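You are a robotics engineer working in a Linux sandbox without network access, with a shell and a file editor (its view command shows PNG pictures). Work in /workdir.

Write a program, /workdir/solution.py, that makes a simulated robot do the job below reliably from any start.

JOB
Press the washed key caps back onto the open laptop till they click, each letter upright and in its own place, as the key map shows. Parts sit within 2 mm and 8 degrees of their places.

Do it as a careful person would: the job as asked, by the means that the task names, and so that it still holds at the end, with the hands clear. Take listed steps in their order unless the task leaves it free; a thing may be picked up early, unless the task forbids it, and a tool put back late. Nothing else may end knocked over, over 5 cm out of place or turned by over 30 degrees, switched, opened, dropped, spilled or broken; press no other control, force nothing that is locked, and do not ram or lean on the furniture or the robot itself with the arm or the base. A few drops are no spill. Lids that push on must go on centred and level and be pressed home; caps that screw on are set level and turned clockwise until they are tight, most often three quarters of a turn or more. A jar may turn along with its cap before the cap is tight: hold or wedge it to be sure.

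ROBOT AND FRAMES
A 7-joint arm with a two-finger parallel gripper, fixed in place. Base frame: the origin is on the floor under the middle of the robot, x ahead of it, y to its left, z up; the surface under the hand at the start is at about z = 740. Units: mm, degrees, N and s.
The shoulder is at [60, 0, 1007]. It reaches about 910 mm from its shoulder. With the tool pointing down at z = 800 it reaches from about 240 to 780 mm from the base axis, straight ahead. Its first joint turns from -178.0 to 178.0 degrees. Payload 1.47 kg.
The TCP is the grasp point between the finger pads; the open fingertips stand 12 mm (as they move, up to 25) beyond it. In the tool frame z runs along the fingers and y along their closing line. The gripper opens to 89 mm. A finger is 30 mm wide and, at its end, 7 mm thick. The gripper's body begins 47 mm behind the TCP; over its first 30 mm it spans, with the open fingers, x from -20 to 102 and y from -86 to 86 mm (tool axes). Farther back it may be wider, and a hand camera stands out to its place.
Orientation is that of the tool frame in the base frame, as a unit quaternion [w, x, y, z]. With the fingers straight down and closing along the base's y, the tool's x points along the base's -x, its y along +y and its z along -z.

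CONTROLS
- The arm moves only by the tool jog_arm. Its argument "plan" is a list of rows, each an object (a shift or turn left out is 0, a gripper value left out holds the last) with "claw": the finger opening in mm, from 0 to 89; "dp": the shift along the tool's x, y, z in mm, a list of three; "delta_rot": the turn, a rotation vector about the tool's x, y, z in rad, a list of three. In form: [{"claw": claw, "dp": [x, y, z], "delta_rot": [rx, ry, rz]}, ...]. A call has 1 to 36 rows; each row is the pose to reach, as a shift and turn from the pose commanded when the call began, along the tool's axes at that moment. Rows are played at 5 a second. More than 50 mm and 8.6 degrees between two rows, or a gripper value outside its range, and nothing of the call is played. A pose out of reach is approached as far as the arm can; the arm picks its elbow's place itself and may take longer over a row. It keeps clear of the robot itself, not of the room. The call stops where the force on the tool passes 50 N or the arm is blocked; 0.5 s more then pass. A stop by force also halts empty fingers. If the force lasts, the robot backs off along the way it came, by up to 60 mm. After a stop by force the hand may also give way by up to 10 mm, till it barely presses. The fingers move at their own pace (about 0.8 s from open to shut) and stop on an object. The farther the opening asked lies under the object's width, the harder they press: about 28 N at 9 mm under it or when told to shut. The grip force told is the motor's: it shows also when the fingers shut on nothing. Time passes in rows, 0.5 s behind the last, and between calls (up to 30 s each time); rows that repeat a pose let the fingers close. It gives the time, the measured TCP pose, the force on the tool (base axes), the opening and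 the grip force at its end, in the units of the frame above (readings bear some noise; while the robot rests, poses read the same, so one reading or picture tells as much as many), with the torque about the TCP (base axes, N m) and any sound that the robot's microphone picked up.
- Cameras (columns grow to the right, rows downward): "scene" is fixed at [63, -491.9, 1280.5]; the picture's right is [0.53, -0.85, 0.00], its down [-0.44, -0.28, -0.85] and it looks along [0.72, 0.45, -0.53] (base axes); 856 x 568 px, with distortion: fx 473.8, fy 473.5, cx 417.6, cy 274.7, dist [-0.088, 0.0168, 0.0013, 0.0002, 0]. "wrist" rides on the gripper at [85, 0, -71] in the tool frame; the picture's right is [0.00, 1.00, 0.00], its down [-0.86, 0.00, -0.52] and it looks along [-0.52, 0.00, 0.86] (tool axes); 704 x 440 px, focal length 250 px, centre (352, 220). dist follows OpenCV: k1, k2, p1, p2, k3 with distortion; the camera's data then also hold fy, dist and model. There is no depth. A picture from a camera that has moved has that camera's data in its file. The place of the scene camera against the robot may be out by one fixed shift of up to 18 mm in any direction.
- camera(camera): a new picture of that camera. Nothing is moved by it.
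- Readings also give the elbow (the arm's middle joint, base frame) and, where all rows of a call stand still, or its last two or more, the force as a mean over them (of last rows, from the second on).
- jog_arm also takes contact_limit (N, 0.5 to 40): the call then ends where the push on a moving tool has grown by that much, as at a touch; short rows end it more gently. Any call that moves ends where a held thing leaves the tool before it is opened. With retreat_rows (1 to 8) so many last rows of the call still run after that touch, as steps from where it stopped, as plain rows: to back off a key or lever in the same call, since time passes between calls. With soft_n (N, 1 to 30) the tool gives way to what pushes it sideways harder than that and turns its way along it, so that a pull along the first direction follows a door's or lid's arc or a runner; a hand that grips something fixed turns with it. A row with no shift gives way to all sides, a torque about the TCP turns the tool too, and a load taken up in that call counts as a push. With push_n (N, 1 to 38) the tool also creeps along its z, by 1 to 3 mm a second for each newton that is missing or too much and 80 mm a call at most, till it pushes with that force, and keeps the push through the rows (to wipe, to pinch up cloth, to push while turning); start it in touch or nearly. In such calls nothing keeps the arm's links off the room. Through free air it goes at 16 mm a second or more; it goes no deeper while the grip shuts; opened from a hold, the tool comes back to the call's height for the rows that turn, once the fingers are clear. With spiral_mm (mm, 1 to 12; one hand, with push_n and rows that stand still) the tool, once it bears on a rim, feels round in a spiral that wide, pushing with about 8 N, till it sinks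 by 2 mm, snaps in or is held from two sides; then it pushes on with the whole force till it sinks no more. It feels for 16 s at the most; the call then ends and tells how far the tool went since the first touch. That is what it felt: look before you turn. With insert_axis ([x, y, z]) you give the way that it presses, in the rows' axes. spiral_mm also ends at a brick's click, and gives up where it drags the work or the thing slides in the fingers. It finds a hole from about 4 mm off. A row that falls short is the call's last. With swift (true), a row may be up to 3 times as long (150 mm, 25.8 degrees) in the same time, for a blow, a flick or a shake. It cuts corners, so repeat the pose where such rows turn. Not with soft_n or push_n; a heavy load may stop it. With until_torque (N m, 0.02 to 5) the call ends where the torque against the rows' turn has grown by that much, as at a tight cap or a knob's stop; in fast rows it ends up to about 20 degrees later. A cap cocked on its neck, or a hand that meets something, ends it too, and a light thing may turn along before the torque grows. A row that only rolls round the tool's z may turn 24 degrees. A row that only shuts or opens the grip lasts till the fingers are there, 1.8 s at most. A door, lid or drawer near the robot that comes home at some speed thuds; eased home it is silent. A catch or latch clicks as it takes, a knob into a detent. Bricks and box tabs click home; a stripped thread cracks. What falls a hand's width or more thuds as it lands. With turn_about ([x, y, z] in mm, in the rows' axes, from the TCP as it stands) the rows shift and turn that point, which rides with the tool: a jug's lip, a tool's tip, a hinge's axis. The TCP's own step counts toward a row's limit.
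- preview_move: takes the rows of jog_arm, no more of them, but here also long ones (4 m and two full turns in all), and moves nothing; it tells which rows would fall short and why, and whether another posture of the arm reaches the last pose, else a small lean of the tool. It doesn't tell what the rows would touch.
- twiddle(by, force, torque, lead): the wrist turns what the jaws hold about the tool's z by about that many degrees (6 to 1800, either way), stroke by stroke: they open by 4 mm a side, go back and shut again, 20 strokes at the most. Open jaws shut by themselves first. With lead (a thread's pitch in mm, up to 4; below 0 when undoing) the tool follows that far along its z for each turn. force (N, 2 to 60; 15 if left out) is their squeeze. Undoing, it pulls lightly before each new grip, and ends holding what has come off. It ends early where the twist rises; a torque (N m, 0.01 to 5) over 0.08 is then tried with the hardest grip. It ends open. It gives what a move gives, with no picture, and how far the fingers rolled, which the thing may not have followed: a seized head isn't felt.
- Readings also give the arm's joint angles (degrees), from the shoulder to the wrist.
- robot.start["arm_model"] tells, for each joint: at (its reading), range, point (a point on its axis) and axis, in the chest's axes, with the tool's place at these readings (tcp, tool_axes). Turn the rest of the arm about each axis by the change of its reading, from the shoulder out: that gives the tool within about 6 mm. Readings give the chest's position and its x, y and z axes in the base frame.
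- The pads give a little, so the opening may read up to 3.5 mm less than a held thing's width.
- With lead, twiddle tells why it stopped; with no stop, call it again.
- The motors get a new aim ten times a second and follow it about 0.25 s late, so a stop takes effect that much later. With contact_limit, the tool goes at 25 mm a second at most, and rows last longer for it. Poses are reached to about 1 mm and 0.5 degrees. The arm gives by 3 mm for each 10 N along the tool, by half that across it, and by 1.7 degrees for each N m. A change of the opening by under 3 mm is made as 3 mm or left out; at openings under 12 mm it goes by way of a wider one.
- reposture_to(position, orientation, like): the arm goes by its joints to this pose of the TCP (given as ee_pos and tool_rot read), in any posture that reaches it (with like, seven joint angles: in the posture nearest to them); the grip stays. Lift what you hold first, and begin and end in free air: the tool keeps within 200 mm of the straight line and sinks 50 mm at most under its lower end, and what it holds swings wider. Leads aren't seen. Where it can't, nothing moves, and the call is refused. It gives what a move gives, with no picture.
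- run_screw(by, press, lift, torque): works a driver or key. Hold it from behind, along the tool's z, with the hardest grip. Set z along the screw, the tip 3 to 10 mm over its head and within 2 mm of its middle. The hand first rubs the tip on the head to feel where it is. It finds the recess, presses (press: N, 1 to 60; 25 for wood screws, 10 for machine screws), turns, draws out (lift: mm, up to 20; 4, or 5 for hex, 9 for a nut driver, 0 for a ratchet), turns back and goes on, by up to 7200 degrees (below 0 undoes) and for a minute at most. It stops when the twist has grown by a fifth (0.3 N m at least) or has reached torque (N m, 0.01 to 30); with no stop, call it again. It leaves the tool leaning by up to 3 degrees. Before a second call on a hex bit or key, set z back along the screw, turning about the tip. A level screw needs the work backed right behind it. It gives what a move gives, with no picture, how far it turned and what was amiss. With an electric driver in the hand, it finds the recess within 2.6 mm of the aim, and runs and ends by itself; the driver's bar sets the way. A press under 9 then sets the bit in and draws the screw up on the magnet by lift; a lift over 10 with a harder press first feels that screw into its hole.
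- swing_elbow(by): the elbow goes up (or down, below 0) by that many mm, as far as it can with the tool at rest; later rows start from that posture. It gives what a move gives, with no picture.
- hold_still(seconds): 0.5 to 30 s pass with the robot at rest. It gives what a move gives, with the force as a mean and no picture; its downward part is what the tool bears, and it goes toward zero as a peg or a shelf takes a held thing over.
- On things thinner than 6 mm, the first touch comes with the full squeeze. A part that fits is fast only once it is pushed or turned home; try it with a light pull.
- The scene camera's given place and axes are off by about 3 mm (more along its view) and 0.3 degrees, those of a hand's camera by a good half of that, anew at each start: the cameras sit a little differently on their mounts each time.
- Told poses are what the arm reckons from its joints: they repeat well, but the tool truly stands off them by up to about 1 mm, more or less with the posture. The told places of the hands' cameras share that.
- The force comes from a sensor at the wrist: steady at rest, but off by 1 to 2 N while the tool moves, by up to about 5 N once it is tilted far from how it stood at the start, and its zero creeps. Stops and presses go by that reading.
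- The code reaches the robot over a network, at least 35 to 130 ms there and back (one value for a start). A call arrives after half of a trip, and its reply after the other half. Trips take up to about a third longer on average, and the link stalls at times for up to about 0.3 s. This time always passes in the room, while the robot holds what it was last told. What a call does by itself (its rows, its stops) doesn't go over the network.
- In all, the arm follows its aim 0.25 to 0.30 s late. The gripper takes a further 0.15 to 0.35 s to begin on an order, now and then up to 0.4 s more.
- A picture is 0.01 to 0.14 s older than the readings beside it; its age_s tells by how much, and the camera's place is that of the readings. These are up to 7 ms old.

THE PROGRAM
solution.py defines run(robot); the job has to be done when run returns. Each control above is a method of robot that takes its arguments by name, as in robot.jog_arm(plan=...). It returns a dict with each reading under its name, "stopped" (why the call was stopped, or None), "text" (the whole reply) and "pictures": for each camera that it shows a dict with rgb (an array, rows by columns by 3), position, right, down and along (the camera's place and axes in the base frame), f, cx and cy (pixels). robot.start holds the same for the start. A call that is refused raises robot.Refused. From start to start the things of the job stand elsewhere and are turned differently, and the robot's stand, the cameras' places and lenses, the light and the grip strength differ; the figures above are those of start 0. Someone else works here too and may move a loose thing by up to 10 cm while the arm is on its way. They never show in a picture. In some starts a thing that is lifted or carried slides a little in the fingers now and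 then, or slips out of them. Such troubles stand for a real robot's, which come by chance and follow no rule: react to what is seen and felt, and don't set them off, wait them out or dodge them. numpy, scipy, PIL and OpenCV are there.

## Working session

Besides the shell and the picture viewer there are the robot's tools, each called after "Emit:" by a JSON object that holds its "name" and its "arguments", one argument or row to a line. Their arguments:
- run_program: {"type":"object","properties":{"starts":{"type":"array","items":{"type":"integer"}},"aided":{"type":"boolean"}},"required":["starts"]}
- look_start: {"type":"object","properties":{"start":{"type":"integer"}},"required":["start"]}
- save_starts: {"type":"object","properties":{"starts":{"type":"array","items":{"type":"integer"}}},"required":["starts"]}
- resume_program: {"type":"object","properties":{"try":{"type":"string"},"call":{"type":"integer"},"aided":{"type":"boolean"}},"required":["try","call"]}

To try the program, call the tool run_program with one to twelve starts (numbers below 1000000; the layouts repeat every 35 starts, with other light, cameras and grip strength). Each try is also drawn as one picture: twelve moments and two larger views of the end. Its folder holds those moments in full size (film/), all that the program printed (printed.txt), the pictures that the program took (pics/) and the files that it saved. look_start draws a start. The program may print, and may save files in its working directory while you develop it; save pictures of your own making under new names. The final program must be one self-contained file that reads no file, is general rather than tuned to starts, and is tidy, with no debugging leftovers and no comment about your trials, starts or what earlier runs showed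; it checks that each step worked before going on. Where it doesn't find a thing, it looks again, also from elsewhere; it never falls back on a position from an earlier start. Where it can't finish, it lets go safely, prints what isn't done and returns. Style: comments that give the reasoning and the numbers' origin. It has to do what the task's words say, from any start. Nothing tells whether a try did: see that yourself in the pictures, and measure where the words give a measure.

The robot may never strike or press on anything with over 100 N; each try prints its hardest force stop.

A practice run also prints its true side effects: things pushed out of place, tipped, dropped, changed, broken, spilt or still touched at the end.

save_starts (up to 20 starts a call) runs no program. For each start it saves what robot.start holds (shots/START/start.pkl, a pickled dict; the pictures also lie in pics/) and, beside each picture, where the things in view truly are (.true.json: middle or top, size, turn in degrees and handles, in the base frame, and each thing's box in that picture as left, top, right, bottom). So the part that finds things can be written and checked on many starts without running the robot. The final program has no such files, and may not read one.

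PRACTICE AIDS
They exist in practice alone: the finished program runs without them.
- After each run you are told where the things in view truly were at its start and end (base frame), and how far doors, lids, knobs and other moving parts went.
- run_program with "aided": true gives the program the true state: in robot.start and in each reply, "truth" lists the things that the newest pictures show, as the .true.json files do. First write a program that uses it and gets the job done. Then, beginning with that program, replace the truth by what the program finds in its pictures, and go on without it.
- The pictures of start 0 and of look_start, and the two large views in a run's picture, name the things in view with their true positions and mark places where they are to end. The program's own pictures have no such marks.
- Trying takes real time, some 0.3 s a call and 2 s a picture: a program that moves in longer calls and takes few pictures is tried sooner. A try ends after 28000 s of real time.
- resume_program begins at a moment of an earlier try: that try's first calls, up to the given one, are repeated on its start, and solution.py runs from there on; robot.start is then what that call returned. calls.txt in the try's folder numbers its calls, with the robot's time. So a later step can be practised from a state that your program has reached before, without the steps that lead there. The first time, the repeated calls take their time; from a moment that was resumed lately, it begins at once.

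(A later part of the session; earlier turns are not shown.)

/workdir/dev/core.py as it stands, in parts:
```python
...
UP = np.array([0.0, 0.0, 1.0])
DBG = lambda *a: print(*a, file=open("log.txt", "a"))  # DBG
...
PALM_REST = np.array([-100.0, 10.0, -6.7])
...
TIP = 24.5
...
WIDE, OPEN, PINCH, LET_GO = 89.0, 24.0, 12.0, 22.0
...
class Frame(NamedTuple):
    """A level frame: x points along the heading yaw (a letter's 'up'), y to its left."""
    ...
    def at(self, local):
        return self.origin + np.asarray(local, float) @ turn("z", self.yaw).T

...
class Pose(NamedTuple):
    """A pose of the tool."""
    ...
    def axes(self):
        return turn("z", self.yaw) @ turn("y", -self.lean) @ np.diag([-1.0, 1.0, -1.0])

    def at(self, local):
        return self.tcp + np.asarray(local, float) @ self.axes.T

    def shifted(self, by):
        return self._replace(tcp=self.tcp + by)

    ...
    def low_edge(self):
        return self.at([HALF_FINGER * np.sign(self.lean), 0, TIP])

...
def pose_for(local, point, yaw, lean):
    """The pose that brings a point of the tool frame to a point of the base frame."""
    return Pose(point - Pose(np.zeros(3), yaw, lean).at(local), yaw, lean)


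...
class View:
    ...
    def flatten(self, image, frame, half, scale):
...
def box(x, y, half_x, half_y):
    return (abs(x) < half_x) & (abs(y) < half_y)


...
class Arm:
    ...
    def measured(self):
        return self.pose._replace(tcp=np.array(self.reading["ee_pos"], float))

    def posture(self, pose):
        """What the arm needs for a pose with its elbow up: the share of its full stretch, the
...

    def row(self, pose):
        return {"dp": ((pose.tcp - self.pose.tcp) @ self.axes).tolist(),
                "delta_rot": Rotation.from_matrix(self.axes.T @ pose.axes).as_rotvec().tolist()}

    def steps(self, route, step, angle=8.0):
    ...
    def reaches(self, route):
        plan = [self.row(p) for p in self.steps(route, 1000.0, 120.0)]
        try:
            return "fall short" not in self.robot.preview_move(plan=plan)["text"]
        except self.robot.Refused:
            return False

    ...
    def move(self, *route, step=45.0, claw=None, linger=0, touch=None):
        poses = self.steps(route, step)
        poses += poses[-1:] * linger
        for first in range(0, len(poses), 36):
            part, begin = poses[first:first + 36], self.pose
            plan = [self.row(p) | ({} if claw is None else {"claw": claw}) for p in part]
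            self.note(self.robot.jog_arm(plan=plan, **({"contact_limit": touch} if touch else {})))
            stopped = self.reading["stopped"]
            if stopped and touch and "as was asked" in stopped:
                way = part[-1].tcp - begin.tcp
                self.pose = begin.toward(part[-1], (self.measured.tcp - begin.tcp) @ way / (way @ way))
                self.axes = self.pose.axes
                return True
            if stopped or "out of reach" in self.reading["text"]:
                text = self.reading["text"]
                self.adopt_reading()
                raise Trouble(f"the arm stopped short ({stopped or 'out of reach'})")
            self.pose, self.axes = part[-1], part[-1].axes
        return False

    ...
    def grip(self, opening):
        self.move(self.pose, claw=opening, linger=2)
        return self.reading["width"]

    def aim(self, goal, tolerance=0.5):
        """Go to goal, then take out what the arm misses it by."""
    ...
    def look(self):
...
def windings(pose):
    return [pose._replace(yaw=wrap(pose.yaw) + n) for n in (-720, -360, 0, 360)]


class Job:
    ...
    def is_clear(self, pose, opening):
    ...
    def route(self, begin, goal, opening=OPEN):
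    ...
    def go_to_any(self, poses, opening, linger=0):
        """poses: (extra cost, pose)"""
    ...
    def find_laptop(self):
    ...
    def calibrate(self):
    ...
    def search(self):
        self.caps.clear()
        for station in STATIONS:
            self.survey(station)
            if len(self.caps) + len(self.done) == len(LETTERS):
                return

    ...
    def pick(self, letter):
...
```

View /workdir/out/a.png

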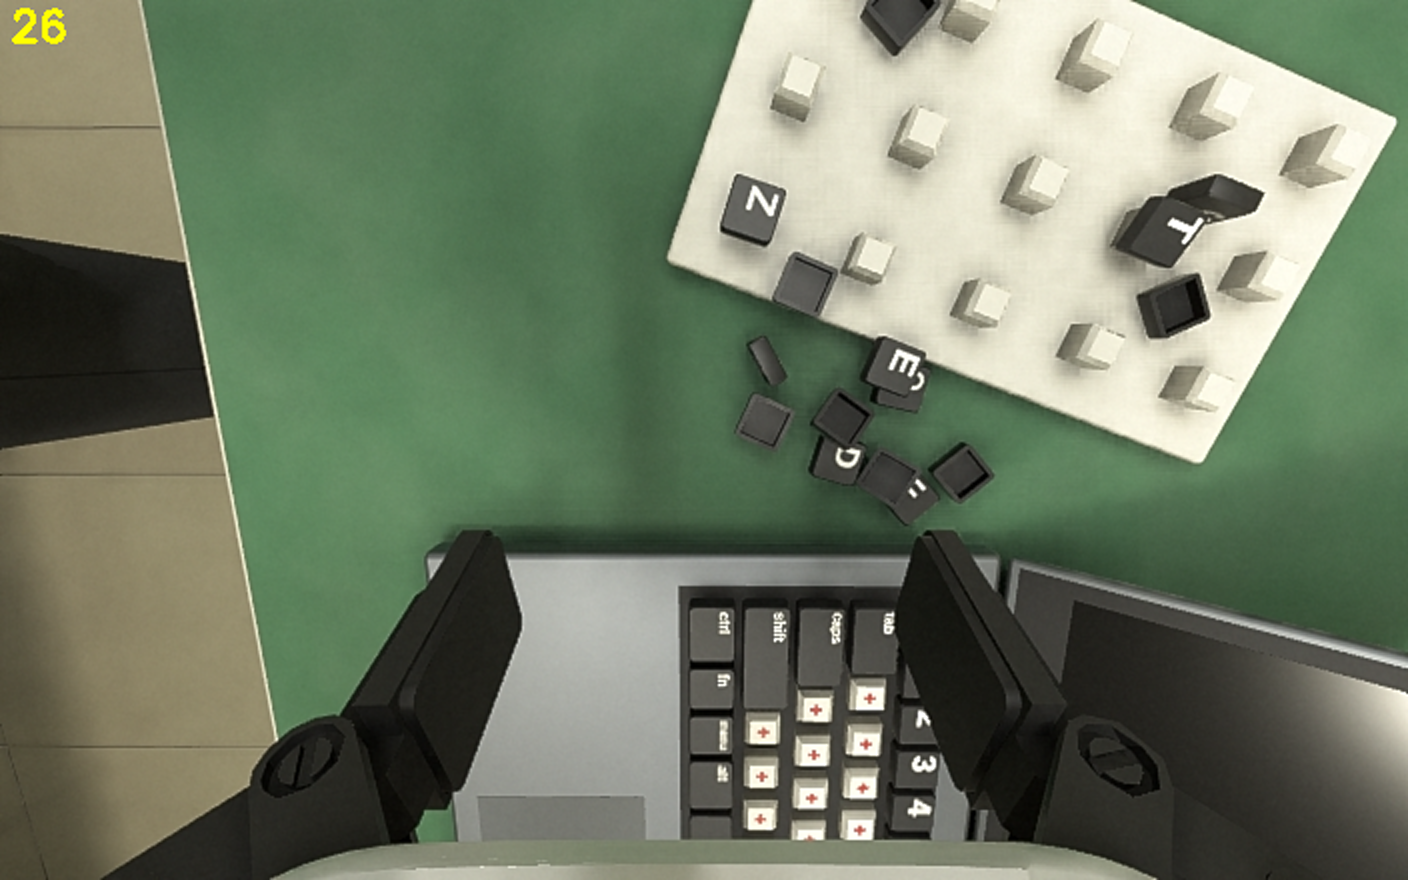

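View /workdir/out/show.png

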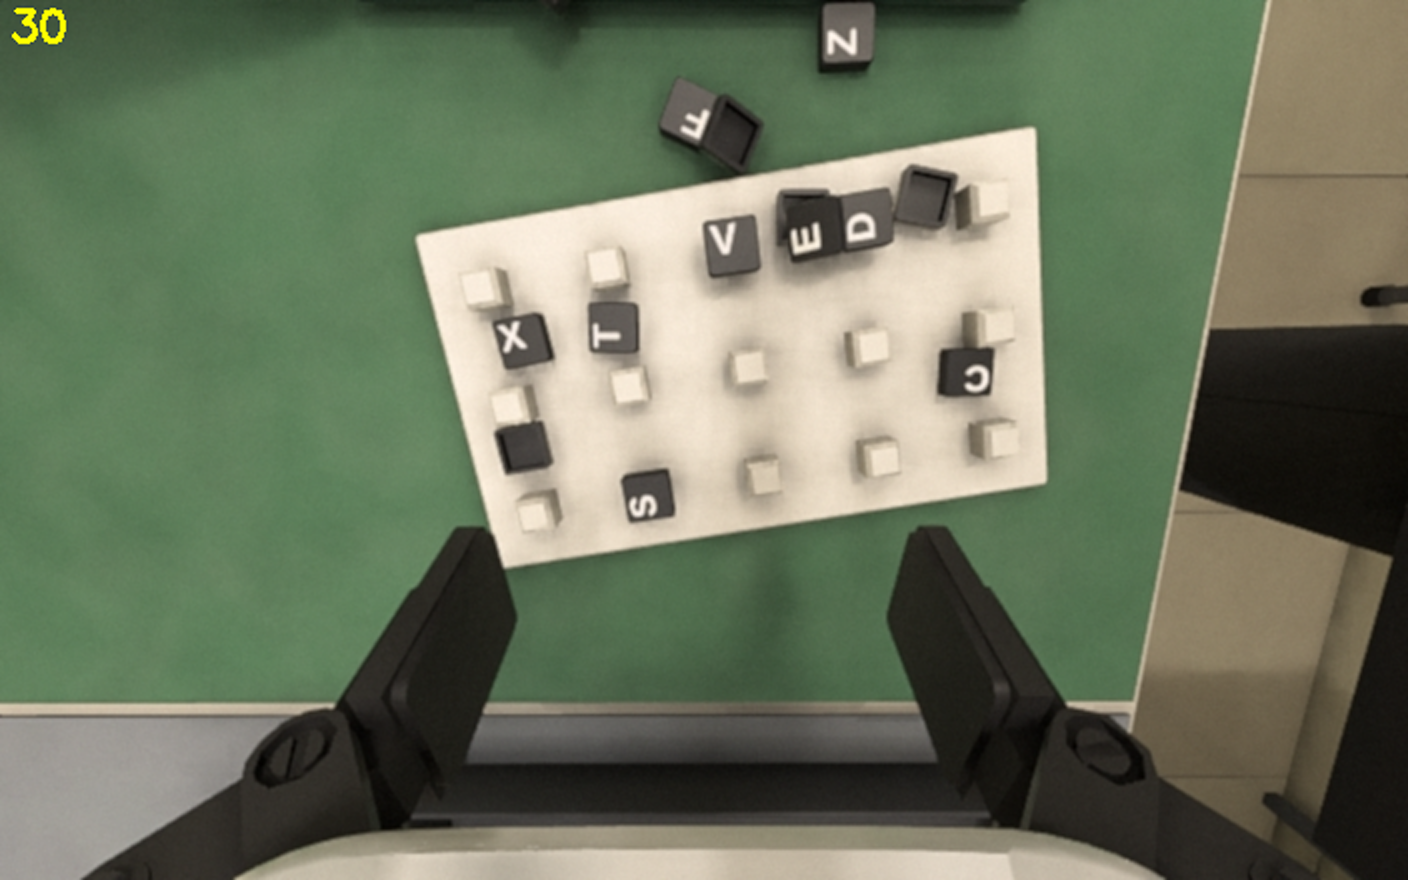

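```bash
cd /workdir; grep -n -B9 -A3 TROUBLE runs/013_start16/log.txt | cut -c1-170 | head -90; echo ======; grep -n -B7 -A2 TROUBLE runs/013_start13/log.txt | cut -c1-170 | head -40
```

```text
121-set False [0.21 0.62 0.4 ] [0.0, 0.6, 0.1]
122-look 20 161
123-marks 10 [ 0.44 -0.27  0.  ] [0.06 0.12 0.  ]
124-seated R 0.959 [-0.12 -0.13  0.  ] -0.2
125-press 9.0 1 [0.74 0.1  0.96] [0.0, 0.2, 1.4] snap
126-grasp T -264 -270 0.0 [ 0.92 58.43 93.03] [ 0.95 62.5  77.39]
127-look 21 172
128-hover 0.967 rival 0.74 [ 0.06 -0.    0.  ] 2.3 [17.5, 53.1, -13.5, 67.8, 12.5, 60.5, 86.7]
129-grip 16.4 16.4 [ 0.05  0.21 20.  ] [0.4, 0.5, 0.5]
130:TROUBLE T: the arm stopped short (stopped in row 10: the held thing left the tool; the commanded pose is now the measured one)
131-grasp A -173 -180 -8.0 [ 0.94 52.01  5.55] [ 0.85 42.33 -8.11]
132-look 22 191
133-hover 0.903 rival 0.702 [-0.61  0.49  0.  ] 1.5 [10.7, 56.8, 2.6, 61.8, -3.6, 53.6, 6.8]
--
148-held 0.881 [-0.02  0.07  0.  ] 1.6 16.4 [-8.2, 48.5, -0.4, 74.1, -0.2, 57.3, -8.3]
149-marks 10 [ 0.34 -0.12  0.  ] [0.09 0.21 0.  ]
150-set True [-0.16 -0.24  5.  ] [0.5, 0.1, 1.5]
151-look 27 243
152-marks 11 [0.27 0.02 0.  ] [0.12 0.11 0.  ]
153-seated S 0.924 [-0.07  0.1   0.  ] -0.2
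154-press 9.0 0 [ 0.45 -0.01  3.76] [0.1, 0.7, 1.7] None
155-press 16.0 0 [ 0.65 -0.01  3.56] [-0.5, 0.6, 2.3] None
156-press 26.0 0 [ 1.75 -0.41  3.56] [0.0, 0.5, 3.0] None
157:TROUBLE S: the cap did not click
158-grasp D -173 -180 0.0 [ 0.8  45.98 -1.16] [  0.91  57.24 -10.17]
159-look 28 266
160-hover 0.904 rival 0.829 [0.03 0.12 0.  ] 3.0 [3.8, 36.5, 2.3, 96.1, -2.4, 47.6, 0.7]
--
280-set False [-0.48  0.52  0.3 ] [0.4, 0.5, 0.0]
281-look 66 570
282-marks 7 [0.17 0.08 0.  ] [0.5 0.2 0. ]
283-seated T 0.973 [0.36 0.07 0.  ] -0.7
284-press 9.0 1 [ 1.16 -0.4   1.06] [0.4, 0.3, 1.4] snap
285-grasp S -270 -270 0.0 [ 0.9  56.18 81.5 ] [ 0.9  56.68 81.46]
286-look 67 579
287-hover 0.96 rival 0.851 [0.31 0.03 0.  ] 3.1 [1.6, 49.8, -14.9, 73.4, 12.9, 58.2, 75.2]
288-met 3.925438852164234
289:TROUBLE S: the fingers met something beside the cap
290-look 68 589
291-look 69 592
292-look 70 596
--
299-look 77 620
300-look 78 628
301-look 79 631
302-  read S 0.966 0.978 0.01 [-18.8 -23.8   3. ] True
303-cap S 0.966 [713.2 -98.9 764.3] -0.2
304-grasp S -270 -270 0.0 [ 0.9  56.18 81.59] [ 0.9  56.68 81.46]
305-look 80 641
306-hover 0.962 rival 0.849 [0.06 0.1  0.  ] 1.4 [2.5, 49.8, -16.2, 73.7, 13.9, 58.2, 74.8]
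307-met 4.100144380811571
308:TROUBLE S: the fingers met something beside the cap
309-look 81 650
310-look 82 652
311-look 83 657
--
318-look 90 682
319-look 91 690
320-look 92 692
321-  read S 0.969 0.971 0.14 [-18.9 -23.9   3.1] True
322-cap S 0.969 [713.1 -99.  764.4] -0.4
323-grasp S -270 -270 0.0 [ 0.9  56.19 81.83] [ 0.9  56.68 81.46]
324-look 93 701
325-hover 0.964 rival 0.855 [0.02 0.09 0.  ] 0.9 [3.2, 49.7, -17.1, 74.0, 14.7, 58.0, 74.5]
326-met 3.8690308650304814
327:TROUBLE S: the fingers met something beside the cap
328-look 94 711
329-marks 14 [0.03 0.05 0.  ] [0.2 0.2 0. ]
330-seated Q 0.971 [0.   0.28 0.  ] -2.7
======
192-marks 11 [-0.11 -0.05  0.  ] [0.07 0.13 0.  ]
193-seated S 0.989 [ 0.03 -0.05  0.  ] 0.1
194-press 9.0 1 [ 0.19 -0.21  1.15] [-0.2, 0.1, 1.4] snap
195-grasp D -261 -270 0.0 [ 0.54 30.73 66.37] [ 0.76 44.24 61.78]
196-look 36 295
197-hover 0.964 rival 0.9 [ 0.38 -2.68  0.  ] 3.2 [0.2, 9.7, -14.4, 137.8, 4.6, 32.8, 62.9]
198-grip 16.3 21.8 [-0.02  0.38 19.35] [-0.1, -0.2, 0.0]
199:TROUBLE D: the arm stopped short (stopped in row 9: the held thing left the tool; the commanded pose is now the measured one)
200-grasp F -260 -360 0.0 [ 0.58 32.15 72.3 ] [  0.78  45.28 150.12]
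201-look 37 312
--
295-look 69 572
296-  read D 0.979 0.982 0.28 [-19.  -42.7   2.3] True
297-cap D 0.979 [ 563.  -268.2  763.7] -1.4
298-grasp D -91 -90 0.0 [   0.76   43.54 -116.68] [   0.76   44.24 -118.22]
299-look 70 581
300-hover 0.968 rival 0.874 [-0.24 -0.03  0.  ] -0.3 [-35.6, 31.7, 8.5, 103.6, -6.5, 45.0, -112.4]
301-met 4.805217791434529
302:TROUBLE D: the fingers met something beside the cap
303-look 71 589
304-look 72 591
--
315-  read D 0.981 0.985 0.03 [-19.  -42.2   2.5] True
316-  read D 0.982 0.981 0.06 [-19.2 -42.1   2.9] True
317-cap D 0.982 [ 562.8 -267.6  764.3] 0.1
318-grasp D -90 -90 0.0 [   0.76   43.56 -118.15] [   0.76   44.24 -118.22]
319-look 83 639
320-hover 0.97 rival 0.876 [-0.16 -0.35  0.  ] -1.4 [-31.0, 31.4, 3.3, 103.4, -2.4, 45.4, -116.5]
321-met 4.112414309143901
322:TROUBLE D: the fingers met something beside the cap
323-look 84 647
324-look 85 650
--
335-  read D 0.981 0.986 0.01 [-19.1 -42.4   2.8] True
336-  read D 0.985 0.984 0.04 [-19.2 -42.3   3.3] True
337-cap D 0.985 [ 562.8 -267.8  764.7] 0.2
338-grasp D -90 -90 0.0 [   0.76   43.62 -118.21] [   0.76   44.24 -118.22]
339-look 96 696
340-hover 0.967 rival 0.879 [ 0.01 -0.38  0.  ] 3.1 [-27.3, 31.2, -0.8, 103.7, 0.5, 44.8, -118.5]
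341-met 3.7063599422701827
```

```bash
cd /workdir; cat > dev/t9.py <<'EOF'
import sys; sys.path.insert(0,'dev')
import pickle,numpy as np,cv2
from core import *
def load(run,i):
    p,r,m=pickle.load(open(f'runs/{run}/v{i}.pkl','rb')); return View(p,r,m),r
if __name__=='__main__':
    v,r=load('013_start19',54)
    for t in r['truth']:
        if 'cap' not in t['name']: print(t)
    ims=[]
    for z in (746.6,758.6):
        f=Frame(np.array([657.,50,z]),4.0)
        im=v.flatten(v.picture['rgb'],f,70,5.0)[...,::-1].copy()
        for k in range(0,700,50): cv2.line(im,(k,0),(k,8),(0,0,255)); cv2.line(im,(0,k),(8,k),(0,0,255))
        ims.append(im)
    cv2.imwrite('out/show.png',np.hstack(ims))
EOF
python3 dev/t9.py
```

```text
{'name': 'white drying board', 'centre': [657.0, 68.0, 749.0], 'size': [120.0, 204.0, 18.0], 'yaw': -87.0, 'tilt': 0, 'foot_top_z': [740.0, 758.0]}
```

View /workdir/out/show.png

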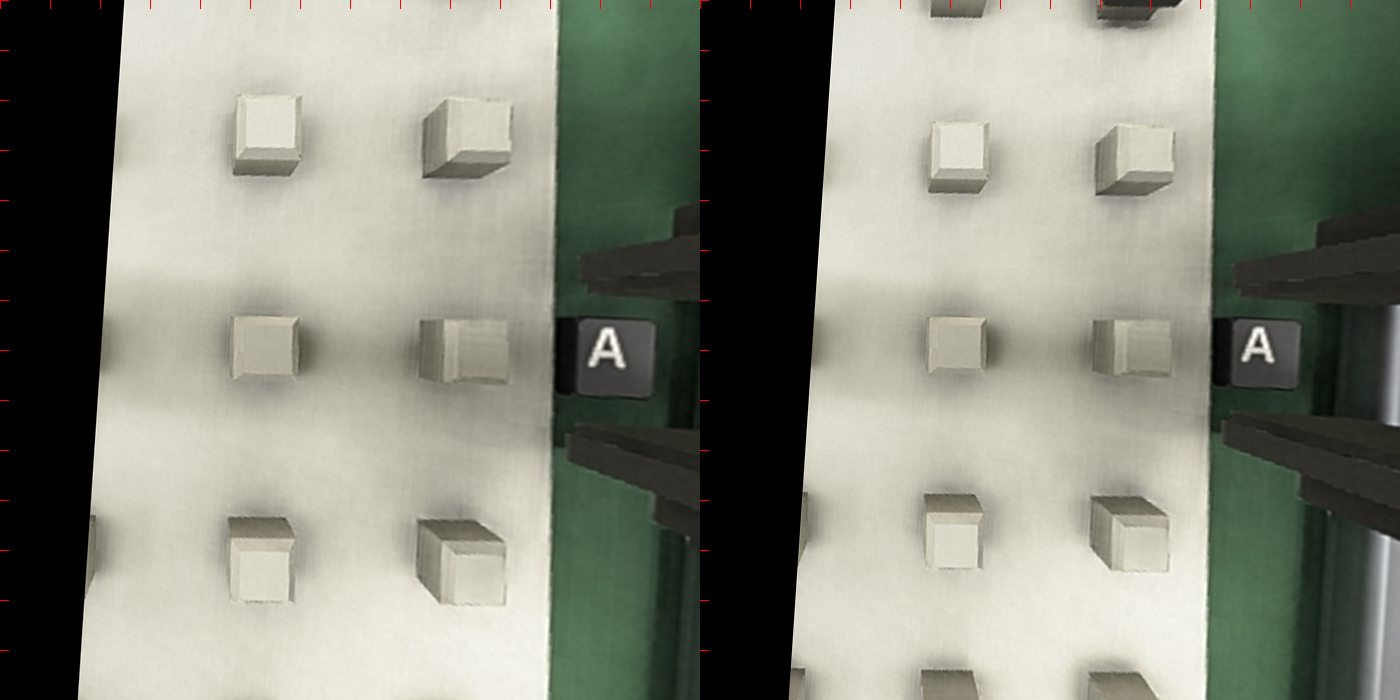

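```bash
cd /workdir; cat > dev/t10.py <<'EOF'
import sys; sys.path.insert(0,'dev')
import numpy as np
from core import *
rng=np.random.default_rng(0)
def ground(p,m):
    x=(p[...,0]+20)%40-20; y=(p[...,1]+19)%38-19
    return np.where(box(x,y,6+m,6+m),12.0,0.0)
prof=np.array([(x,TIP) for x in np.arange(-15,15.1,2)]+[(s*15,TIP-d) for s in(-1,1) for d in np.arange(2,30,2)])
side=np.array([(u,0,w) for u in np.arange(-7.5,8,1) for w in np.arange(0.5,6,1)])
def best(c,yaw,m,leans):
    out=(0,None)
    corners=Frame(np.zeros(3),yaw).at([[8,8,0],[8,-8,0]])
    for a in np.arange(0,180,15):
        mis=abs((a+45)%90-45)
        if mis>30: continue
        ext=16*(np.cos(np.radians(mis))+np.sin(np.radians(mis)))
        op=ext+4
        pts=np.array([(x,s*y,z) for x,z in prof for s in(-1,1) for y in np.linspace(8,op/2+7.3,6)])
        for lean in leans:
            for off in (-12,-9,-6,-3,0,3,6,9,12):
                P=pose_for([15*np.sign(lean),0,TIP],Frame(c,yaw+a).at([off,0,0]),yaw+a,lean)
                q=P.at(pts); P=P.shifted(((ground(q,m)-q[:,2]).max()+0.5)*UP)
                s=(Frame(c,yaw+a).at(side)-P.tcp)@P.axes
                area=((abs(s[:,0])<15)&(s[:,2]<TIP)).sum()
                if area>out[0]: out=(area,(a,lean,off))
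    return out
cases=[]
while len(cases)<120:
    c=np.array([rng.uniform(0,20),rng.uniform(0,19),0]); yaw=rng.uniform(0,90)
    g=Frame(c,yaw).at([[x,y,0] for x in np.linspace(-8,8,9) for y in np.linspace(-8,8,9)])
    if ground(g,0).max()==0: cases.append((c,yaw))
for m in (1.5,0.7):
  for leans in ((0,15,-15,30,-30),(0,15,-15,30,-30,45,-45)):
    r=np.array([best(c,y,m,leans)[0] for c,y in cases])
    print(m,len(leans),[(t,round((r>=t).mean(),2)) for t in (10,20,28,40)])
print('lane')
for y in np.arange(0,20,2): print(y,[best(np.array([x,y,0.]),0,1.2,(0,15,-15,30,-30,45,-45)) for x in (20,17,15)])
EOF
time python3 dev/t10.py
```

```text
1.5 5 [(10, np.float64(0.91)), (20, np.float64(0.33)), (28, np.float64(0.02)), (40, np.float64(0.02))]
1.5 7 [(10, np.float64(1.0)), (20, np.float64(0.9)), (28, np.float64(0.3)), (40, np.float64(0.02))]
0.7 5 [(10, np.float64(1.0)), (20, np.float64(0.8)), (28, np.float64(0.42)), (40, np.float64(0.18))]
0.7 7 [(10, np.float64(1.0)), (20, np.float64(1.0)), (28, np.float64(0.82)), (40, np.float64(0.18))]
lane
0 [(np.int64(80), (np.int64(0), 0, -6)), (np.int64(80), (np.int64(0), 0, -6)), (np.int64(80), (np.int64(0), 0, -6))]
2 [(np.int64(30), (np.int64(0), 45, 0)), (np.int64(30), (np.int64(0), 45, 3)), (np.int64(30), (np.int64(15), 45, 3))]
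4 [(np.int64(35), (np.int64(15), -30, 3)), (np.int64(30), (np.int64(0), 45, 3)), (np.int64(30), (np.int64(15), 45, 3))]
6 [(np.int64(30), (np.int64(0), 45, 0)), (np.int64(30), (np.int64(0), 45, 3)), (np.int64(29), (np.int64(165), -30, -3))]
8 [(np.int64(30), (np.int64(0), 45, 0)), (np.int64(30), (np.int64(0), 45, 3)), (np.int64(24), (np.int64(0), 45, 6))]
10 [(np.int64(30), (np.int64(0), 45, 0)), (np.int64(30), (np.int64(0), 45, 3)), (np.int64(24), (np.int64(0), 45, 6))]
12 [(np.int64(30), (np.int64(0), 45, 0)), (np.int64(30), (np.int64(0), 45, 3)), (np.int64(24), (np.int64(0), 45, 6))]
14 [(np.int64(30), (np.int64(0), 45, 0)), (np.int64(30), (np.int64(0), 45, 3)), (np.int64(24), (np.int64(0), 45, 6))]
16 [(np.int64(30), (np.int64(0), 45, 0)), (np.int64(30), (np.int64(0), 45, 3)), (np.int64(30), (np.int64(90), 45, 3))]
18 [(np.int64(30), (np.int64(0), 45, 0)), (np.int64(30), (np.int64(0), 45, 3)), (np.int64(24), (np.int64(0), 45, 6))]
real	0m41.695s
user	0m41.376s
sys	0m0.197s
```

```bash
cd /workdir; cat > dev/exp_flip.py <<'EOF'


def run(robot):
    job = Job(robot); arm = job.arm
    job.find_laptop(); job.calibrate(); job.search()

    def truth(near, tag):
        v = arm.look()
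        ts = [t for t in v.reading["truth"] if "cap" in t["name"] and np.linalg.norm(np.array(t["centre"]) - near) < 22]
        DBG("TRUTH", tag, [(t["centre"], t["yaw"], t["tilt"]) for t in ts], "width", arm.reading["width"], arm.reading["joint angles"])
        return v

    grasp = job.pick("Q")
    rest = job.laptop.at(PALM_REST)
    yaw = job.laptop.yaw - 90
    job.go_to_any([(0, pose_for([0, 0, TIP], rest + 8 * UP, yaw, 0.0))], PINCH)
    arm.move(arm.pose.shifted(-12 * UP), step=1.0, touch=2.0)
    DBG("down", arm.measured.low_edge[2] - rest[2])
    centre = arm.measured.low_edge * [1, 1, 0] + rest[2] * UP
    arm.grip(OPEN)
    arm.move(arm.pose.shifted(25 * UP))
    for lean, up in ((0, 0.5), (0, 2.0), (30, 0.5), (45, 0.5), (45, 1.5), (60, 0.5), (-30, 0.5)):
        try:
            edge = [15 * np.sign(lean), 0, TIP]
            goal = pose_for(edge, centre, arm.pose.yaw, float(lean))
            arm.move(goal.shifted(20 * UP))
            arm.aim(goal.shifted(8 * UP))
            t = arm.move(arm.pose.shifted(-12 * UP), step=0.8, touch=2.0)
            DBG("lean", lean, "touch", t, (arm.measured.low_edge - centre).round(2), arm.reading["wrist_force"])
            arm.move(arm.pose.shifted((0.5 + up) * UP), linger=1)
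            DBG("  backed", (arm.measured.low_edge - centre).round(2), arm.reading["wrist_force"])
            w = arm.grip(PINCH)
            DBG("  grip", w, arm.reading["gripper_force"], (arm.measured.low_edge - centre).round(2), arm.reading["wrist_force"])
            arm.move(arm.pose.shifted(15 * UP), step=3.0)
            truth(centre, f"lifted {lean} {up}")
            arm.move(arm.pose.shifted(-20 * UP), step=1.0, touch=2.0)
            arm.grip(OPEN)
            arm.move(arm.pose.shifted(20 * UP))
        except Trouble as t:
            DBG("TROUBLE", t); arm.grip(OPEN); arm.move(arm.pose.shifted(20 * UP))
    arm.move(arm.pose._replace(lean=0.0).shifted(20 * UP))

    cap = job.caps["W"][1]
    peg = cap.origin - 2 * UP
    hold = [-3, 0, TIP - 4]
    yaw = cap.yaw + 90
    job.go_to_any([(0, pose_for(hold, peg + 30 * UP, yaw, 0.0))], OPEN)
    yaw = arm.pose.yaw
    for lie, stand in ((-1, 8), (8, 3), (3, 8), (8, -1)):
        try:
            for L1, L2 in ((-60.0, 30.0),):
                arm.move(pose_for(hold, peg + (lie + 12) * UP, yaw, L1))
                arm.aim(pose_for(hold, peg + (lie + 5) * UP, yaw, L1))
                t = arm.move(arm.pose.shifted(-5 * UP), step=1.0, touch=3.0, linger=1)
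                w = arm.grip(PINCH)
                DBG("turn", lie, t, w, (arm.measured.at(hold) - peg).round(1), arm.reading["joint angles"])
                arm.move(arm.pose.shifted(15 * UP), step=4.0)
                arm.move(pose_for(hold, peg + 22 * UP, yaw, L2))
                arm.aim(pose_for(hold, peg + (stand + 5) * UP, yaw, L2))
                t = arm.move(arm.pose.shifted(-9 * UP), step=0.8, touch=2.0)
                DBG(" set", t, (arm.measured.at(hold) - peg).round(1), arm.reading["joint angles"])
                arm.grip(OPEN)
                arm.move(arm.pose.shifted(12 * UP), step=4.0)
                truth(peg, "turned")
        except Trouble as t:
            DBG("TROUBLE", t); arm.grip(OPEN); arm.move(arm.pose.shifted(20 * UP))
EOF
python3 - <<'EOF'
import sys; sys.path.insert(0,'/workdir/dev')
from core import *
for l in (30,-30):
    p=Pose(np.zeros(3),0,l); print(l,p.axes.round(2).T, p.at([85,0,-71]).round(), p.low_edge.round())
EOF
```

```text
30 [[-0.87  0.   -0.5 ]
 [ 0.    1.    0.  ]
 [ 0.5   0.   -0.87]] [-109.    0.   19.] [ -1.   0. -29.]
-30 [[-0.87  0.    0.5 ]
 [ 0.    1.    0.  ]
 [-0.5   0.   -0.87]] [-38.   0. 104.] [  1.   0. -29.]
```

```bash
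cd /workdir; sed -i 's/((0, 0.5), (0, 2.0), (30, 0.5), (45, 0.5), (45, 1.5), (60, 0.5), (-30, 0.5))/((0, 0.5), (0, 2.0), (-30, 0.5), (-45, 0.5), (-45, 1.5), (-60, 0.5), (25, 0.5))/' dev/exp_flip.py; (sed '/^def run(robot):/,$d' dev/core.py; cat dev/exp_flip.py) > solution.py
```

```text
(no output)
```

Emit:
{"name": "run_program", "arguments": {
  "starts": [9],
  "aided": true
}}

```text
start 9: the program crashed; ended at 78 s after 62 calls; force stops 0; side effects: kb q is still touched; picture: runs/015_start9/film.png
truly, at the start (base frame, mm): key cap middle [579.0, 149.0, 757.0], turned -96.0 degrees; key cap middle [535.0, 116.0, 757.0], turned -96.0 degrees; key cap middle [575.0, 111.0, 757.0], turned -96.0 degrees; key cap middle [650.0, 65.0, 757.0], turned -6.0 degrees; key cap middle [654.0, 102.0, 757.0], turned -96.0 degrees; key cap middle [698.0, 136.0, 757.0], turned -96.0 degrees; key cap middle [658.0, 140.0, 757.0], turned -96.0 degrees; key cap middle [571.0, 73.0, 757.0], turned -96.0 degrees; key cap middle [614.0, 107.0, 757.0], turned -6.0 degrees; key cap middle [619.0, 144.0, 757.0], turned -96.0 degrees; key cap middle [531.0, 78.0, 757.0], turned -96.0 degrees; key cap middle [694.0, 98.0, 757.0], turned 174.0 degrees; key cap middle [539.0, 153.0, 757.0], turned -6.0 degrees; key cap middle [610.0, 69.0, 757.0], turned 174.0 degrees; key cap middle [690.0, 60.0, 757.0], turned -96.0 degrees; kit tray middle [555.0, 360.0, 757.0], turned -90.0 degrees
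truly, at the end (base frame, mm): key cap middle [578.0, 149.0, 765.0], turned -93.0 degrees; key cap middle [535.0, 116.0, 757.0], turned -96.0 degrees; key cap middle [575.0, 111.0, 757.0], turned -96.0 degrees; key cap middle [650.0, 65.0, 757.0], turned -6.0 degrees; key cap middle [654.0, 102.0, 757.0], turned -96.0 degrees; key cap middle [698.0, 136.0, 757.0], turned -96.0 degrees; key cap middle [658.0, 140.0, 757.0], turned -96.0 degrees; key cap middle [571.0, 73.0, 757.0], turned -96.0 degrees; key cap middle [614.0, 107.0, 757.0], turned -6.0 degrees; key cap middle [619.0, 144.0, 757.0], turned -96.0 degrees; key cap middle [531.0, 78.0, 757.0], turned -96.0 degrees; key cap middle [694.0, 98.0, 757.0], turned 174.0 degrees; key cap middle [539.0, 153.0, 757.0], turned -6.0 degrees; key cap middle [610.0, 69.0, 757.0], turned 174.0 degrees; key cap middle [690.0, 60.0, 757.0], turned -96.0 degrees; white drying board middle [614.0, 107.0, 749.0], turned -96.0 degrees
Traceback (most recent call last):
  File "solution.py", line 771, in run
    job.go_to_any([(0, pose_for([0, 0, TIP], rest + 8 * UP, yaw, 0.0))], PINCH)
    ~~~~~~~~~~~~~^^^^^^^^^^^^^^^^^^^^^^^^^^^^^^^^^^^^^^^^^^^^^^^^^^^^^^^^^^^^^^
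  File "solution.py", line 495, in go_to_any
    raise Trouble("no posture reaches the place")
<run_path>.Trouble: no posture reaches the place
```

```bash
cd /workdir; tail -5 runs/015_start9/calls.txt; tail -5 runs/015_start9/log.txt; grep Frame runs/015_start9/log.txt; python3 - <<'EOF'
import sys; sys.path.insert(0,'/workdir/dev')
from core import *
import pickle
class R: start=pickle.load(open('/workdir/shots/9/start.pkl','rb'))
j=Job(R()); j.laptop=Frame(np.array([582.,-75,761.5]),0.0)
rest=j.laptop.at(PALM_REST)
for p in windings(pose_for([0,0,TIP],rest+8*UP,-90.0,0.0)): print(p, j.arm.posture(p), j.is_clear(p,12))
EOF
```

```text
58 73.5 s jog_arm
59 75.1 s jog_arm
60 77.0 s jog_arm
61 78.2 s jog_arm
62 78.3 s preview_move
cap R 0.972 [649.6  64.5 760.4] 83.7
grasp Q -274 -270 0.0 [  0.72  39.87 109.96] [ 0.7  39.84 81.78]
look 13 72
hover 0.962 rival 0.792 [0.12 0.02 0.  ] -2.8 [30.5, 27.9, -15.5, 111.2, 10.6, 42.4, 102.6]
grip 16.5 18.8 [ 0.34 -0.07 19.1 ] [-0.5, -0.2, 0.6]
keyboard 0.6526958346366882 Frame(origin=array([ 561.51874749, -117.04152122,  760.6       ]), yaw=np.float64(-0.10729646378954061))
Frame(origin=array([581.92230483, -75.42578835, 761.49618269]), yaw=np.float64(-7.612973419306515e-05))
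Pose(tcp=array([482. , -65. , 787.3]), yaw=-810.0, lean=0.0) Posture(stretch=np.float64(0.5425102410880057), bend=31.657946232991094, roll=621.2452270102008) True
Pose(tcp=array([482. , -65. , 787.3]), yaw=-450.0, lean=0.0) Posture(stretch=np.float64(0.5425102410880057), bend=31.657946232991094, roll=261.2452270102008) True
Pose(tcp=array([482. , -65. , 787.3]), yaw=-90.0, lean=0.0) Posture(stretch=np.float64(0.5425102410880057), bend=31.657946232991094, roll=-98.75477298979925) True
Pose(tcp=array([482. , -65. , 787.3]), yaw=270.0, lean=0.0) Posture(stretch=np.float64(0.5425102410880057), bend=31.657946232991094, roll=-458.7547729897992) True
```

```bash
cd /workdir; python3 - <<'EOF'
s=open('dev/core.py').read()
s=s.replace('''            return "fall short" not in self.robot.preview_move(plan=plan)["text"]
        except self.robot.Refused:
''','''            text = self.robot.preview_move(plan=plan)["text"]
            if "fall short" in text: DBG("PREVIEW", text[:600], [(p.tcp.round(), round(p.yaw), p.lean) for p in [self.pose] + list(route)], self.reading["joint angles"])  # DBG
            return "fall short" not in text
        except self.robot.Refused as refusal:
            DBG("PREVIEW refused", refusal)
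''')
open('dev/core.py','w').write(s)
s=open('dev/exp_flip.py').read()
s=s.replace('''    job.go_to_any([(0, pose_for([0, 0, TIP], rest + 8 * UP, yaw, 0.0))], PINCH)
''','''    try:
        job.go_to_any([(0, pose_for([0, 0, TIP], rest + 8 * UP, yaw, 0.0))], PINCH)
    except Trouble:
        arm.move(*job.route(arm.pose, pose_for([0, 0, TIP], rest + 8 * UP, yaw, 0.0)))
''')
open('dev/exp_flip.py','w').write(s)
EOF
(sed '/^def run(robot):/,$d' dev/core.py; cat dev/exp_flip.py) > solution.py
```

```text
(no output)
```

Emit:
{"name": "run_program", "arguments": {
  "starts": [9],
  "aided": true
}}

```text
start 9: the program crashed; ended at 231 s after 153 calls; force stops 0; side effects: none; picture: runs/016_start9/film.png
truly, at the start (base frame, mm): key cap middle [579.0, 149.0, 757.0], turned -96.0 degrees; key cap middle [535.0, 116.0, 757.0], turned -96.0 degrees; key cap middle [575.0, 111.0, 757.0], turned -96.0 degrees; key cap middle [650.0, 65.0, 757.0], turned -6.0 degrees; key cap middle [654.0, 102.0, 757.0], turned -96.0 degrees; key cap middle [698.0, 136.0, 757.0], turned -96.0 degrees; key cap middle [658.0, 140.0, 757.0], turned -96.0 degrees; key cap middle [571.0, 73.0, 757.0], turned -96.0 degrees; key cap middle [614.0, 107.0, 757.0], turned -6.0 degrees; key cap middle [619.0, 144.0, 757.0], turned -96.0 degrees; key cap middle [531.0, 78.0, 757.0], turned -96.0 degrees; key cap middle [694.0, 98.0, 757.0], turned 174.0 degrees; key cap middle [539.0, 153.0, 757.0], turned -6.0 degrees; key cap middle [610.0, 69.0, 757.0], turned 174.0 degrees; key cap middle [690.0, 60.0, 757.0], turned -96.0 degrees; kit tray middle [555.0, 360.0, 757.0], turned -90.0 degrees
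truly, at the end (base frame, mm): key cap middle [481.0, -63.0, 757.0], turned 97.0 degrees; key cap middle [535.0, 116.0, 757.0], turned -96.0 degrees; key cap middle [575.0, 111.0, 757.0], turned -96.0 degrees; key cap middle [650.0, 65.0, 757.0], turned -6.0 degrees; key cap middle [654.0, 102.0, 757.0], turned -96.0 degrees; key cap middle [698.0, 136.0, 757.0], turned -96.0 degrees; key cap middle [658.0, 140.0, 757.0], turned -96.0 degrees; key cap middle [571.0, 73.0, 757.0], turned -96.0 degrees; key cap middle [614.0, 107.0, 757.0], turned -6.0 degrees; key cap middle [619.0, 144.0, 757.0], turned -96.0 degrees; key cap middle [531.0, 78.0, 757.0], turned -96.0 degrees; key cap middle [694.0, 98.0, 757.0], turned 174.0 degrees; key cap middle [539.0, 153.0, 757.0], turned -6.0 degrees; key cap middle [610.0, 69.0, 757.0], turned 174.0 degrees; key cap middle [690.0, 60.0, 757.0], turned -96.0 degrees; open laptop middle [601.0, -175.0, 814.0], turned -90.0 degrees
Traceback (most recent call last):
  File "solution.py", line 808, in run
    job.go_to_any([(0, pose_for(hold, peg + 30 * UP, yaw, 0.0))], OPEN)
    ~~~~~~~~~~~~~^^^^^^^^^^^^^^^^^^^^^^^^^^^^^^^^^^^^^^^^^^^^^^^^^^^^^^
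  File "solution.py", line 498, in go_to_any
    raise Trouble("no posture reaches the place")
<run_path>.Trouble: no posture reaches the place
```

```bash
cd /workdir; sed -n '/^grasp Q/,$p' runs/016_start9/log.txt | grep -v ^look | cut -c1-700
```

```text
grasp Q -275 -270 0.0 [  0.72  39.93 110.99] [ 0.7  39.86 81.79]
hover 0.973 rival 0.787 [0.01 0.03 0.  ] -0.2 [29.0, 27.7, -13.9, 111.4, 9.9, 42.0, 104.4]
grip 16.5 18.1 [ 0.07  0.19 19.6 ] [-0.5, -0.2, 0.6]
PREVIEW would fall short: row 3, 4 (row 3: joint 7 at its end (1 is at the shoulder); short by 17.0 mm and 36.0 degrees; another posture of the arm reaches the last pose) [(array([579., 149., 788.]), -275, 0.0), (array([579., 149., 801.]), -275, 0.0), (array([482., -65., 801.]), -90, 0.0), (array([482., -65., 787.]), -90, 0.0)] [28.9, 28.2, -13.8, 111.6, 10.1, 41.3, 104.2]
down 1.0040858180715304
lean 0 touch True [0.6 0.1 0. ] [-0.3, -0.1, 1.2]
  backed [ 0.4 -0.1  1. ] [-0.5, -0.2, 0.4]
  grip 16.8 18.5 [ 0.4 -0.2  1. ] [-0.6, -0.2, 0.3]
TRUTH lifted 0 0.5 [([483.0, -64.0, 773.0], 90.0, 5)] width 16.8 [-13.1, 9.5, 4.3, 137.6, -1.0, 32.8, -97.8]
lean 0 touch True [-0.5 -0.4  0. ] [-0.5, -0.2, 1.2]
  backed [-0.4 -0.5  2.1] [-0.5, -0.1, 0.5]
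  grip 16.5 18.5 [-0.4 -0.6  2.1] [-0.6, -0.1, 0.6]
TRUTH lifted 0 2.0 [([482.0, -64.0, 773.0], 90.0, 5)] width 16.5 [-13.3, 9.1, 4.4, 137.8, -1.0, 33.0, -98.0]
lean -30 touch True [ 0.3  -0.54 -0.31] [-1.0, -0.3, 0.8]
  backed [ 0.3  -0.54  0.79] [-0.8, -0.5, 0.5]
  grip 16.5 18.8 [ 0.1  -0.44  0.79] [-0.9, -0.6, 0.6]
TRUTH lifted -30 0.5 [([482.0, -65.0, 773.0], 89.0, 2)] width 16.5 [-28.3, 16.5, 7.8, 128.0, 33.4, 52.2, -135.3]
lean -45 touch True [-0.4  -0.18 -0.43] [-1.3, -0.6, 0.9]
  backed [ 0.   -0.28  0.67] [-1.2, -0.6, 0.4]
  grip 16.5 19.6 [ 0.   -0.28  0.67] [-1.2, -0.5, 0.3]
TRUTH lifted -45 0.5 [([482.0, -64.0, 773.0], 90.0, 2)] width 16.5 [-35.1, 24.5, 7.8, 120.6, 39.8, 65.4, -144.3]
lean -45 touch True [ 0.4   0.02 -0.33] [-1.7, -0.8, 0.9]
  backed [ 0.   -0.08  1.77] [-1.2, -0.7, 0.3]
  grip 16.5 19.2 [ 0.2  -0.08  1.67] [-1.4, -0.5, 0.4]
TRUTH lifted -45 1.5 [([483.0, -65.0, 772.0], 90.0, 2)] width 16.5 [-35.3, 24.5, 7.9, 120.5, 39.7, 65.5, -144.1]
lean -60 touch True [-0.2  -0.08 -0.54] [-1.7, -0.3, 0.8]
  backed [-0.3  -0.28  0.76] [-1.4, -0.3, 0.3]
  grip 17.6 19.7 [-0.4  -0.38  1.36] [-1.8, -0.6, 2.3]
TRUTH lifted -60 0.5 [([481.0, -63.0, 772.0], 100.0, 3)] width 17.6 [-41.7, 34.9, 8.7, 112.0, 43.1, 78.6, -149.9]
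lean 25 touch True [-0.3  -0.16 -0.24] [0.3, -0.5, 1.1]
  backed [-0.2   0.24  0.86] [0.2, -0.7, 0.7]
  grip 17.6 16.8 [-0.2   0.24  0.86] [0.1, -0.6, 0.7]
TRUTH lifted 25 0.5 [([482.0, -62.0, 773.0], 99.0, 2)] width 17.6 [-0.3, 10.8, 0.1, 136.1, -40.6, 40.5, -56.9]
PREVIEW would fall short: row 2 (row 2: joint 7 at its end (1 is at the shoulder); short by 10.0 mm and 28.0 degrees; another posture of the arm reaches the last pose) [(array([482., -69., 824.]), -90, np.float64(0.0)), (array([535., 113., 809.]), -276, 0.0)] [-11.7, 5.6, 2.6, 136.6, -0.4, 37.9, -99.0]
```

```bash
cd /workdir; python3 - <<'EOF'
s=open('dev/core.py').read()
s=s.replace('''    def row(self, pose):
        return {"dp": ((pose.tcp - self.pose.tcp) @ self.axes).tolist(),
                "delta_rot": Rotation.from_matrix(self.axes.T @ pose.axes).as_rotvec().tolist()}
''','''    def rows(self, poses):
        rows, last = [], np.zeros(3)
        for pose in poses:
            vector = Rotation.from_matrix(self.axes.T @ pose.axes).as_rotvec()
            full_turn = 2 * math.pi * vector / max(np.linalg.norm(vector), 1e-9)
            last = min((vector + n * full_turn for n in (0, -1, 1)), key=lambda v: np.linalg.norm(v - last))
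            rows.append({"dp": ((pose.tcp - self.pose.tcp) @ self.axes).tolist(), "delta_rot": last.tolist()})
        return rows
''')
s=s.replace("plan = [self.row(p) for p in self.steps(route, 1000.0, 120.0)]","plan = self.rows(self.steps(route, 1000.0, 45.0))")
s=s.replace('''plan = [self.row(p) | ({} if claw is None else {"claw": claw}) for p in part]''','''plan = [row | ({} if claw is None else {"claw": claw}) for row in self.rows(part)]''')
open('dev/core.py','w').write(s)
s=open('dev/exp_flip.py').read()
a=s.index('    grasp = job.pick("Q")'); b=s.index('    cap = job.caps["W"]')
s=s[:a]+'''    job.go_to_any([(0, pose_for([0, 0, TIP], job.laptop.at(PALM_REST) + 30 * UP, job.laptop.yaw - 80, 0.0))], OPEN)
'''+s[b:]
open('dev/exp_flip.py','w').write(s)
EOF
(sed '/^def run(robot):/,$d' dev/core.py; cat dev/exp_flip.py) > solution.py
```

```text
(no output)
```

Emit:
{"name": "run_program", "arguments": {
  "starts": [9],
  "aided": true
}}

```text
start 9: the program ran to its end; ended at 175 s after 117 calls; force stops 0; side effects: none; picture: runs/017_start9/film.png
truly, at the start (base frame, mm): key cap middle [579.0, 149.0, 757.0], turned -96.0 degrees; key cap middle [535.0, 116.0, 757.0], turned -96.0 degrees; key cap middle [575.0, 111.0, 757.0], turned -96.0 degrees; key cap middle [650.0, 65.0, 757.0], turned -6.0 degrees; key cap middle [654.0, 102.0, 757.0], turned -96.0 degrees; key cap middle [698.0, 136.0, 757.0], turned -96.0 degrees; key cap middle [658.0, 140.0, 757.0], turned -96.0 degrees; key cap middle [571.0, 73.0, 757.0], turned -96.0 degrees; key cap middle [614.0, 107.0, 757.0], turned -6.0 degrees; key cap middle [619.0, 144.0, 757.0], turned -96.0 degrees; key cap middle [531.0, 78.0, 757.0], turned -96.0 degrees;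 key cap middle [694.0, 98.0, 757.0], turned 174.0 degrees; key cap middle [539.0, 153.0, 757.0], turned -6.0 degrees; key cap middle [610.0, 69.0, 757.0], turned 174.0 degrees; key cap middle [690.0, 60.0, 757.0], turned -96.0 degrees; kit tray middle [555.0, 360.0, 757.0], turned -90.0 degrees
truly, at the end (base frame, mm): key cap middle [579.0, 149.0, 757.0], turned -96.0 degrees; key cap middle [535.0, 115.0, 757.0], turned -97.0 degrees; key cap middle [575.0, 111.0, 757.0], turned -96.0 degrees; key cap middle [650.0, 65.0, 757.0], turned -6.0 degrees; key cap middle [654.0, 102.0, 757.0], turned -96.0 degrees; key cap middle [698.0, 136.0, 757.0], turned -96.0 degrees; key cap middle [658.0, 140.0, 757.0], turned -96.0 degrees; key cap middle [571.0, 73.0, 757.0], turned -96.0 degrees; key cap middle [614.0, 107.0, 757.0], turned -6.0 degrees; key cap middle [619.0, 144.0, 757.0], turned -96.0 degrees; key cap middle [531.0, 78.0, 757.0], turned -96.0 degrees; key cap middle [694.0, 98.0, 757.0], turned 174.0 degrees; key cap middle [539.0, 153.0, 757.0], turned -6.0 degrees; key cap middle [610.0, 69.0, 757.0], turned 174.0 degrees; key cap middle [690.0, 60.0, 757.0], turned -96.0 degrees; white drying board middle [614.0, 107.0, 749.0], turned -96.0 degrees
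```

```bash
cd /workdir; grep -E "^(turn| set|TRUTH|TROUBLE|PREVIEW)" runs/017_start9/log.txt | cut -c1-500
```

```text
turn -1 True 16.5 [ 0.3 -0.1  0.8] [47.5, 52.6, -16.9, 86.6, -30.7, 85.1, 142.4]
 set True [ 0.1 -0.2  8.7] [-5.4, 20.6, 8.8, 127.0, 47.2, 37.8, 58.8]
TRUTH turned [([535.0, 118.0, 766.0], -114.0, 90)] width 24.1 [-5.3, 18.9, 8.5, 127.2, 46.2, 39.1, 60.2]
turn 8 False 16.5 [0.5 0.  7.8] [47.4, 51.9, -16.9, 86.6, -30.8, 85.7, 142.1]
 set True [ 0.2 -0.1  1.1] [-4.7, 21.6, 8.5, 127.0, 48.2, 36.7, 57.4]
TRUTH turned [([536.0, 116.0, 761.0], 85.0, 180)] width 24.1 [-4.6, 19.7, 8.1, 127.4, 47.2, 38.0, 58.8]
turn 3 False 16.5 [0.1 1.1 3.3] [49.3, 52.8, -19.2, 86.8, -29.3, 84.6, 141.6]
 set True [0.5 0.5 9.6] [-2.5, 20.4, 6.0, 126.8, 47.9, 38.4, 58.6]
TRUTH turned [([535.0, 116.0, 766.0], 70.0, 90)] width 23.5 [-2.6, 18.8, 5.7, 127.0, 47.1, 39.8, 59.6]
turn 8 False 16.5 [-0.4 -0.9  8.1] [49.1, 52.0, -19.0, 87.3, -29.6, 84.9, 141.3]
 set True [0.3 0.6 0.8] [-2.4, 21.6, 6.2, 126.9, 49.0, 37.2, 57.1]
TRUTH turned [([535.0, 115.0, 757.0], -97.0, 0)] width 24.1 [-2.6, 19.9, 6.0, 127.2, 48.5, 38.6, 57.8]
```

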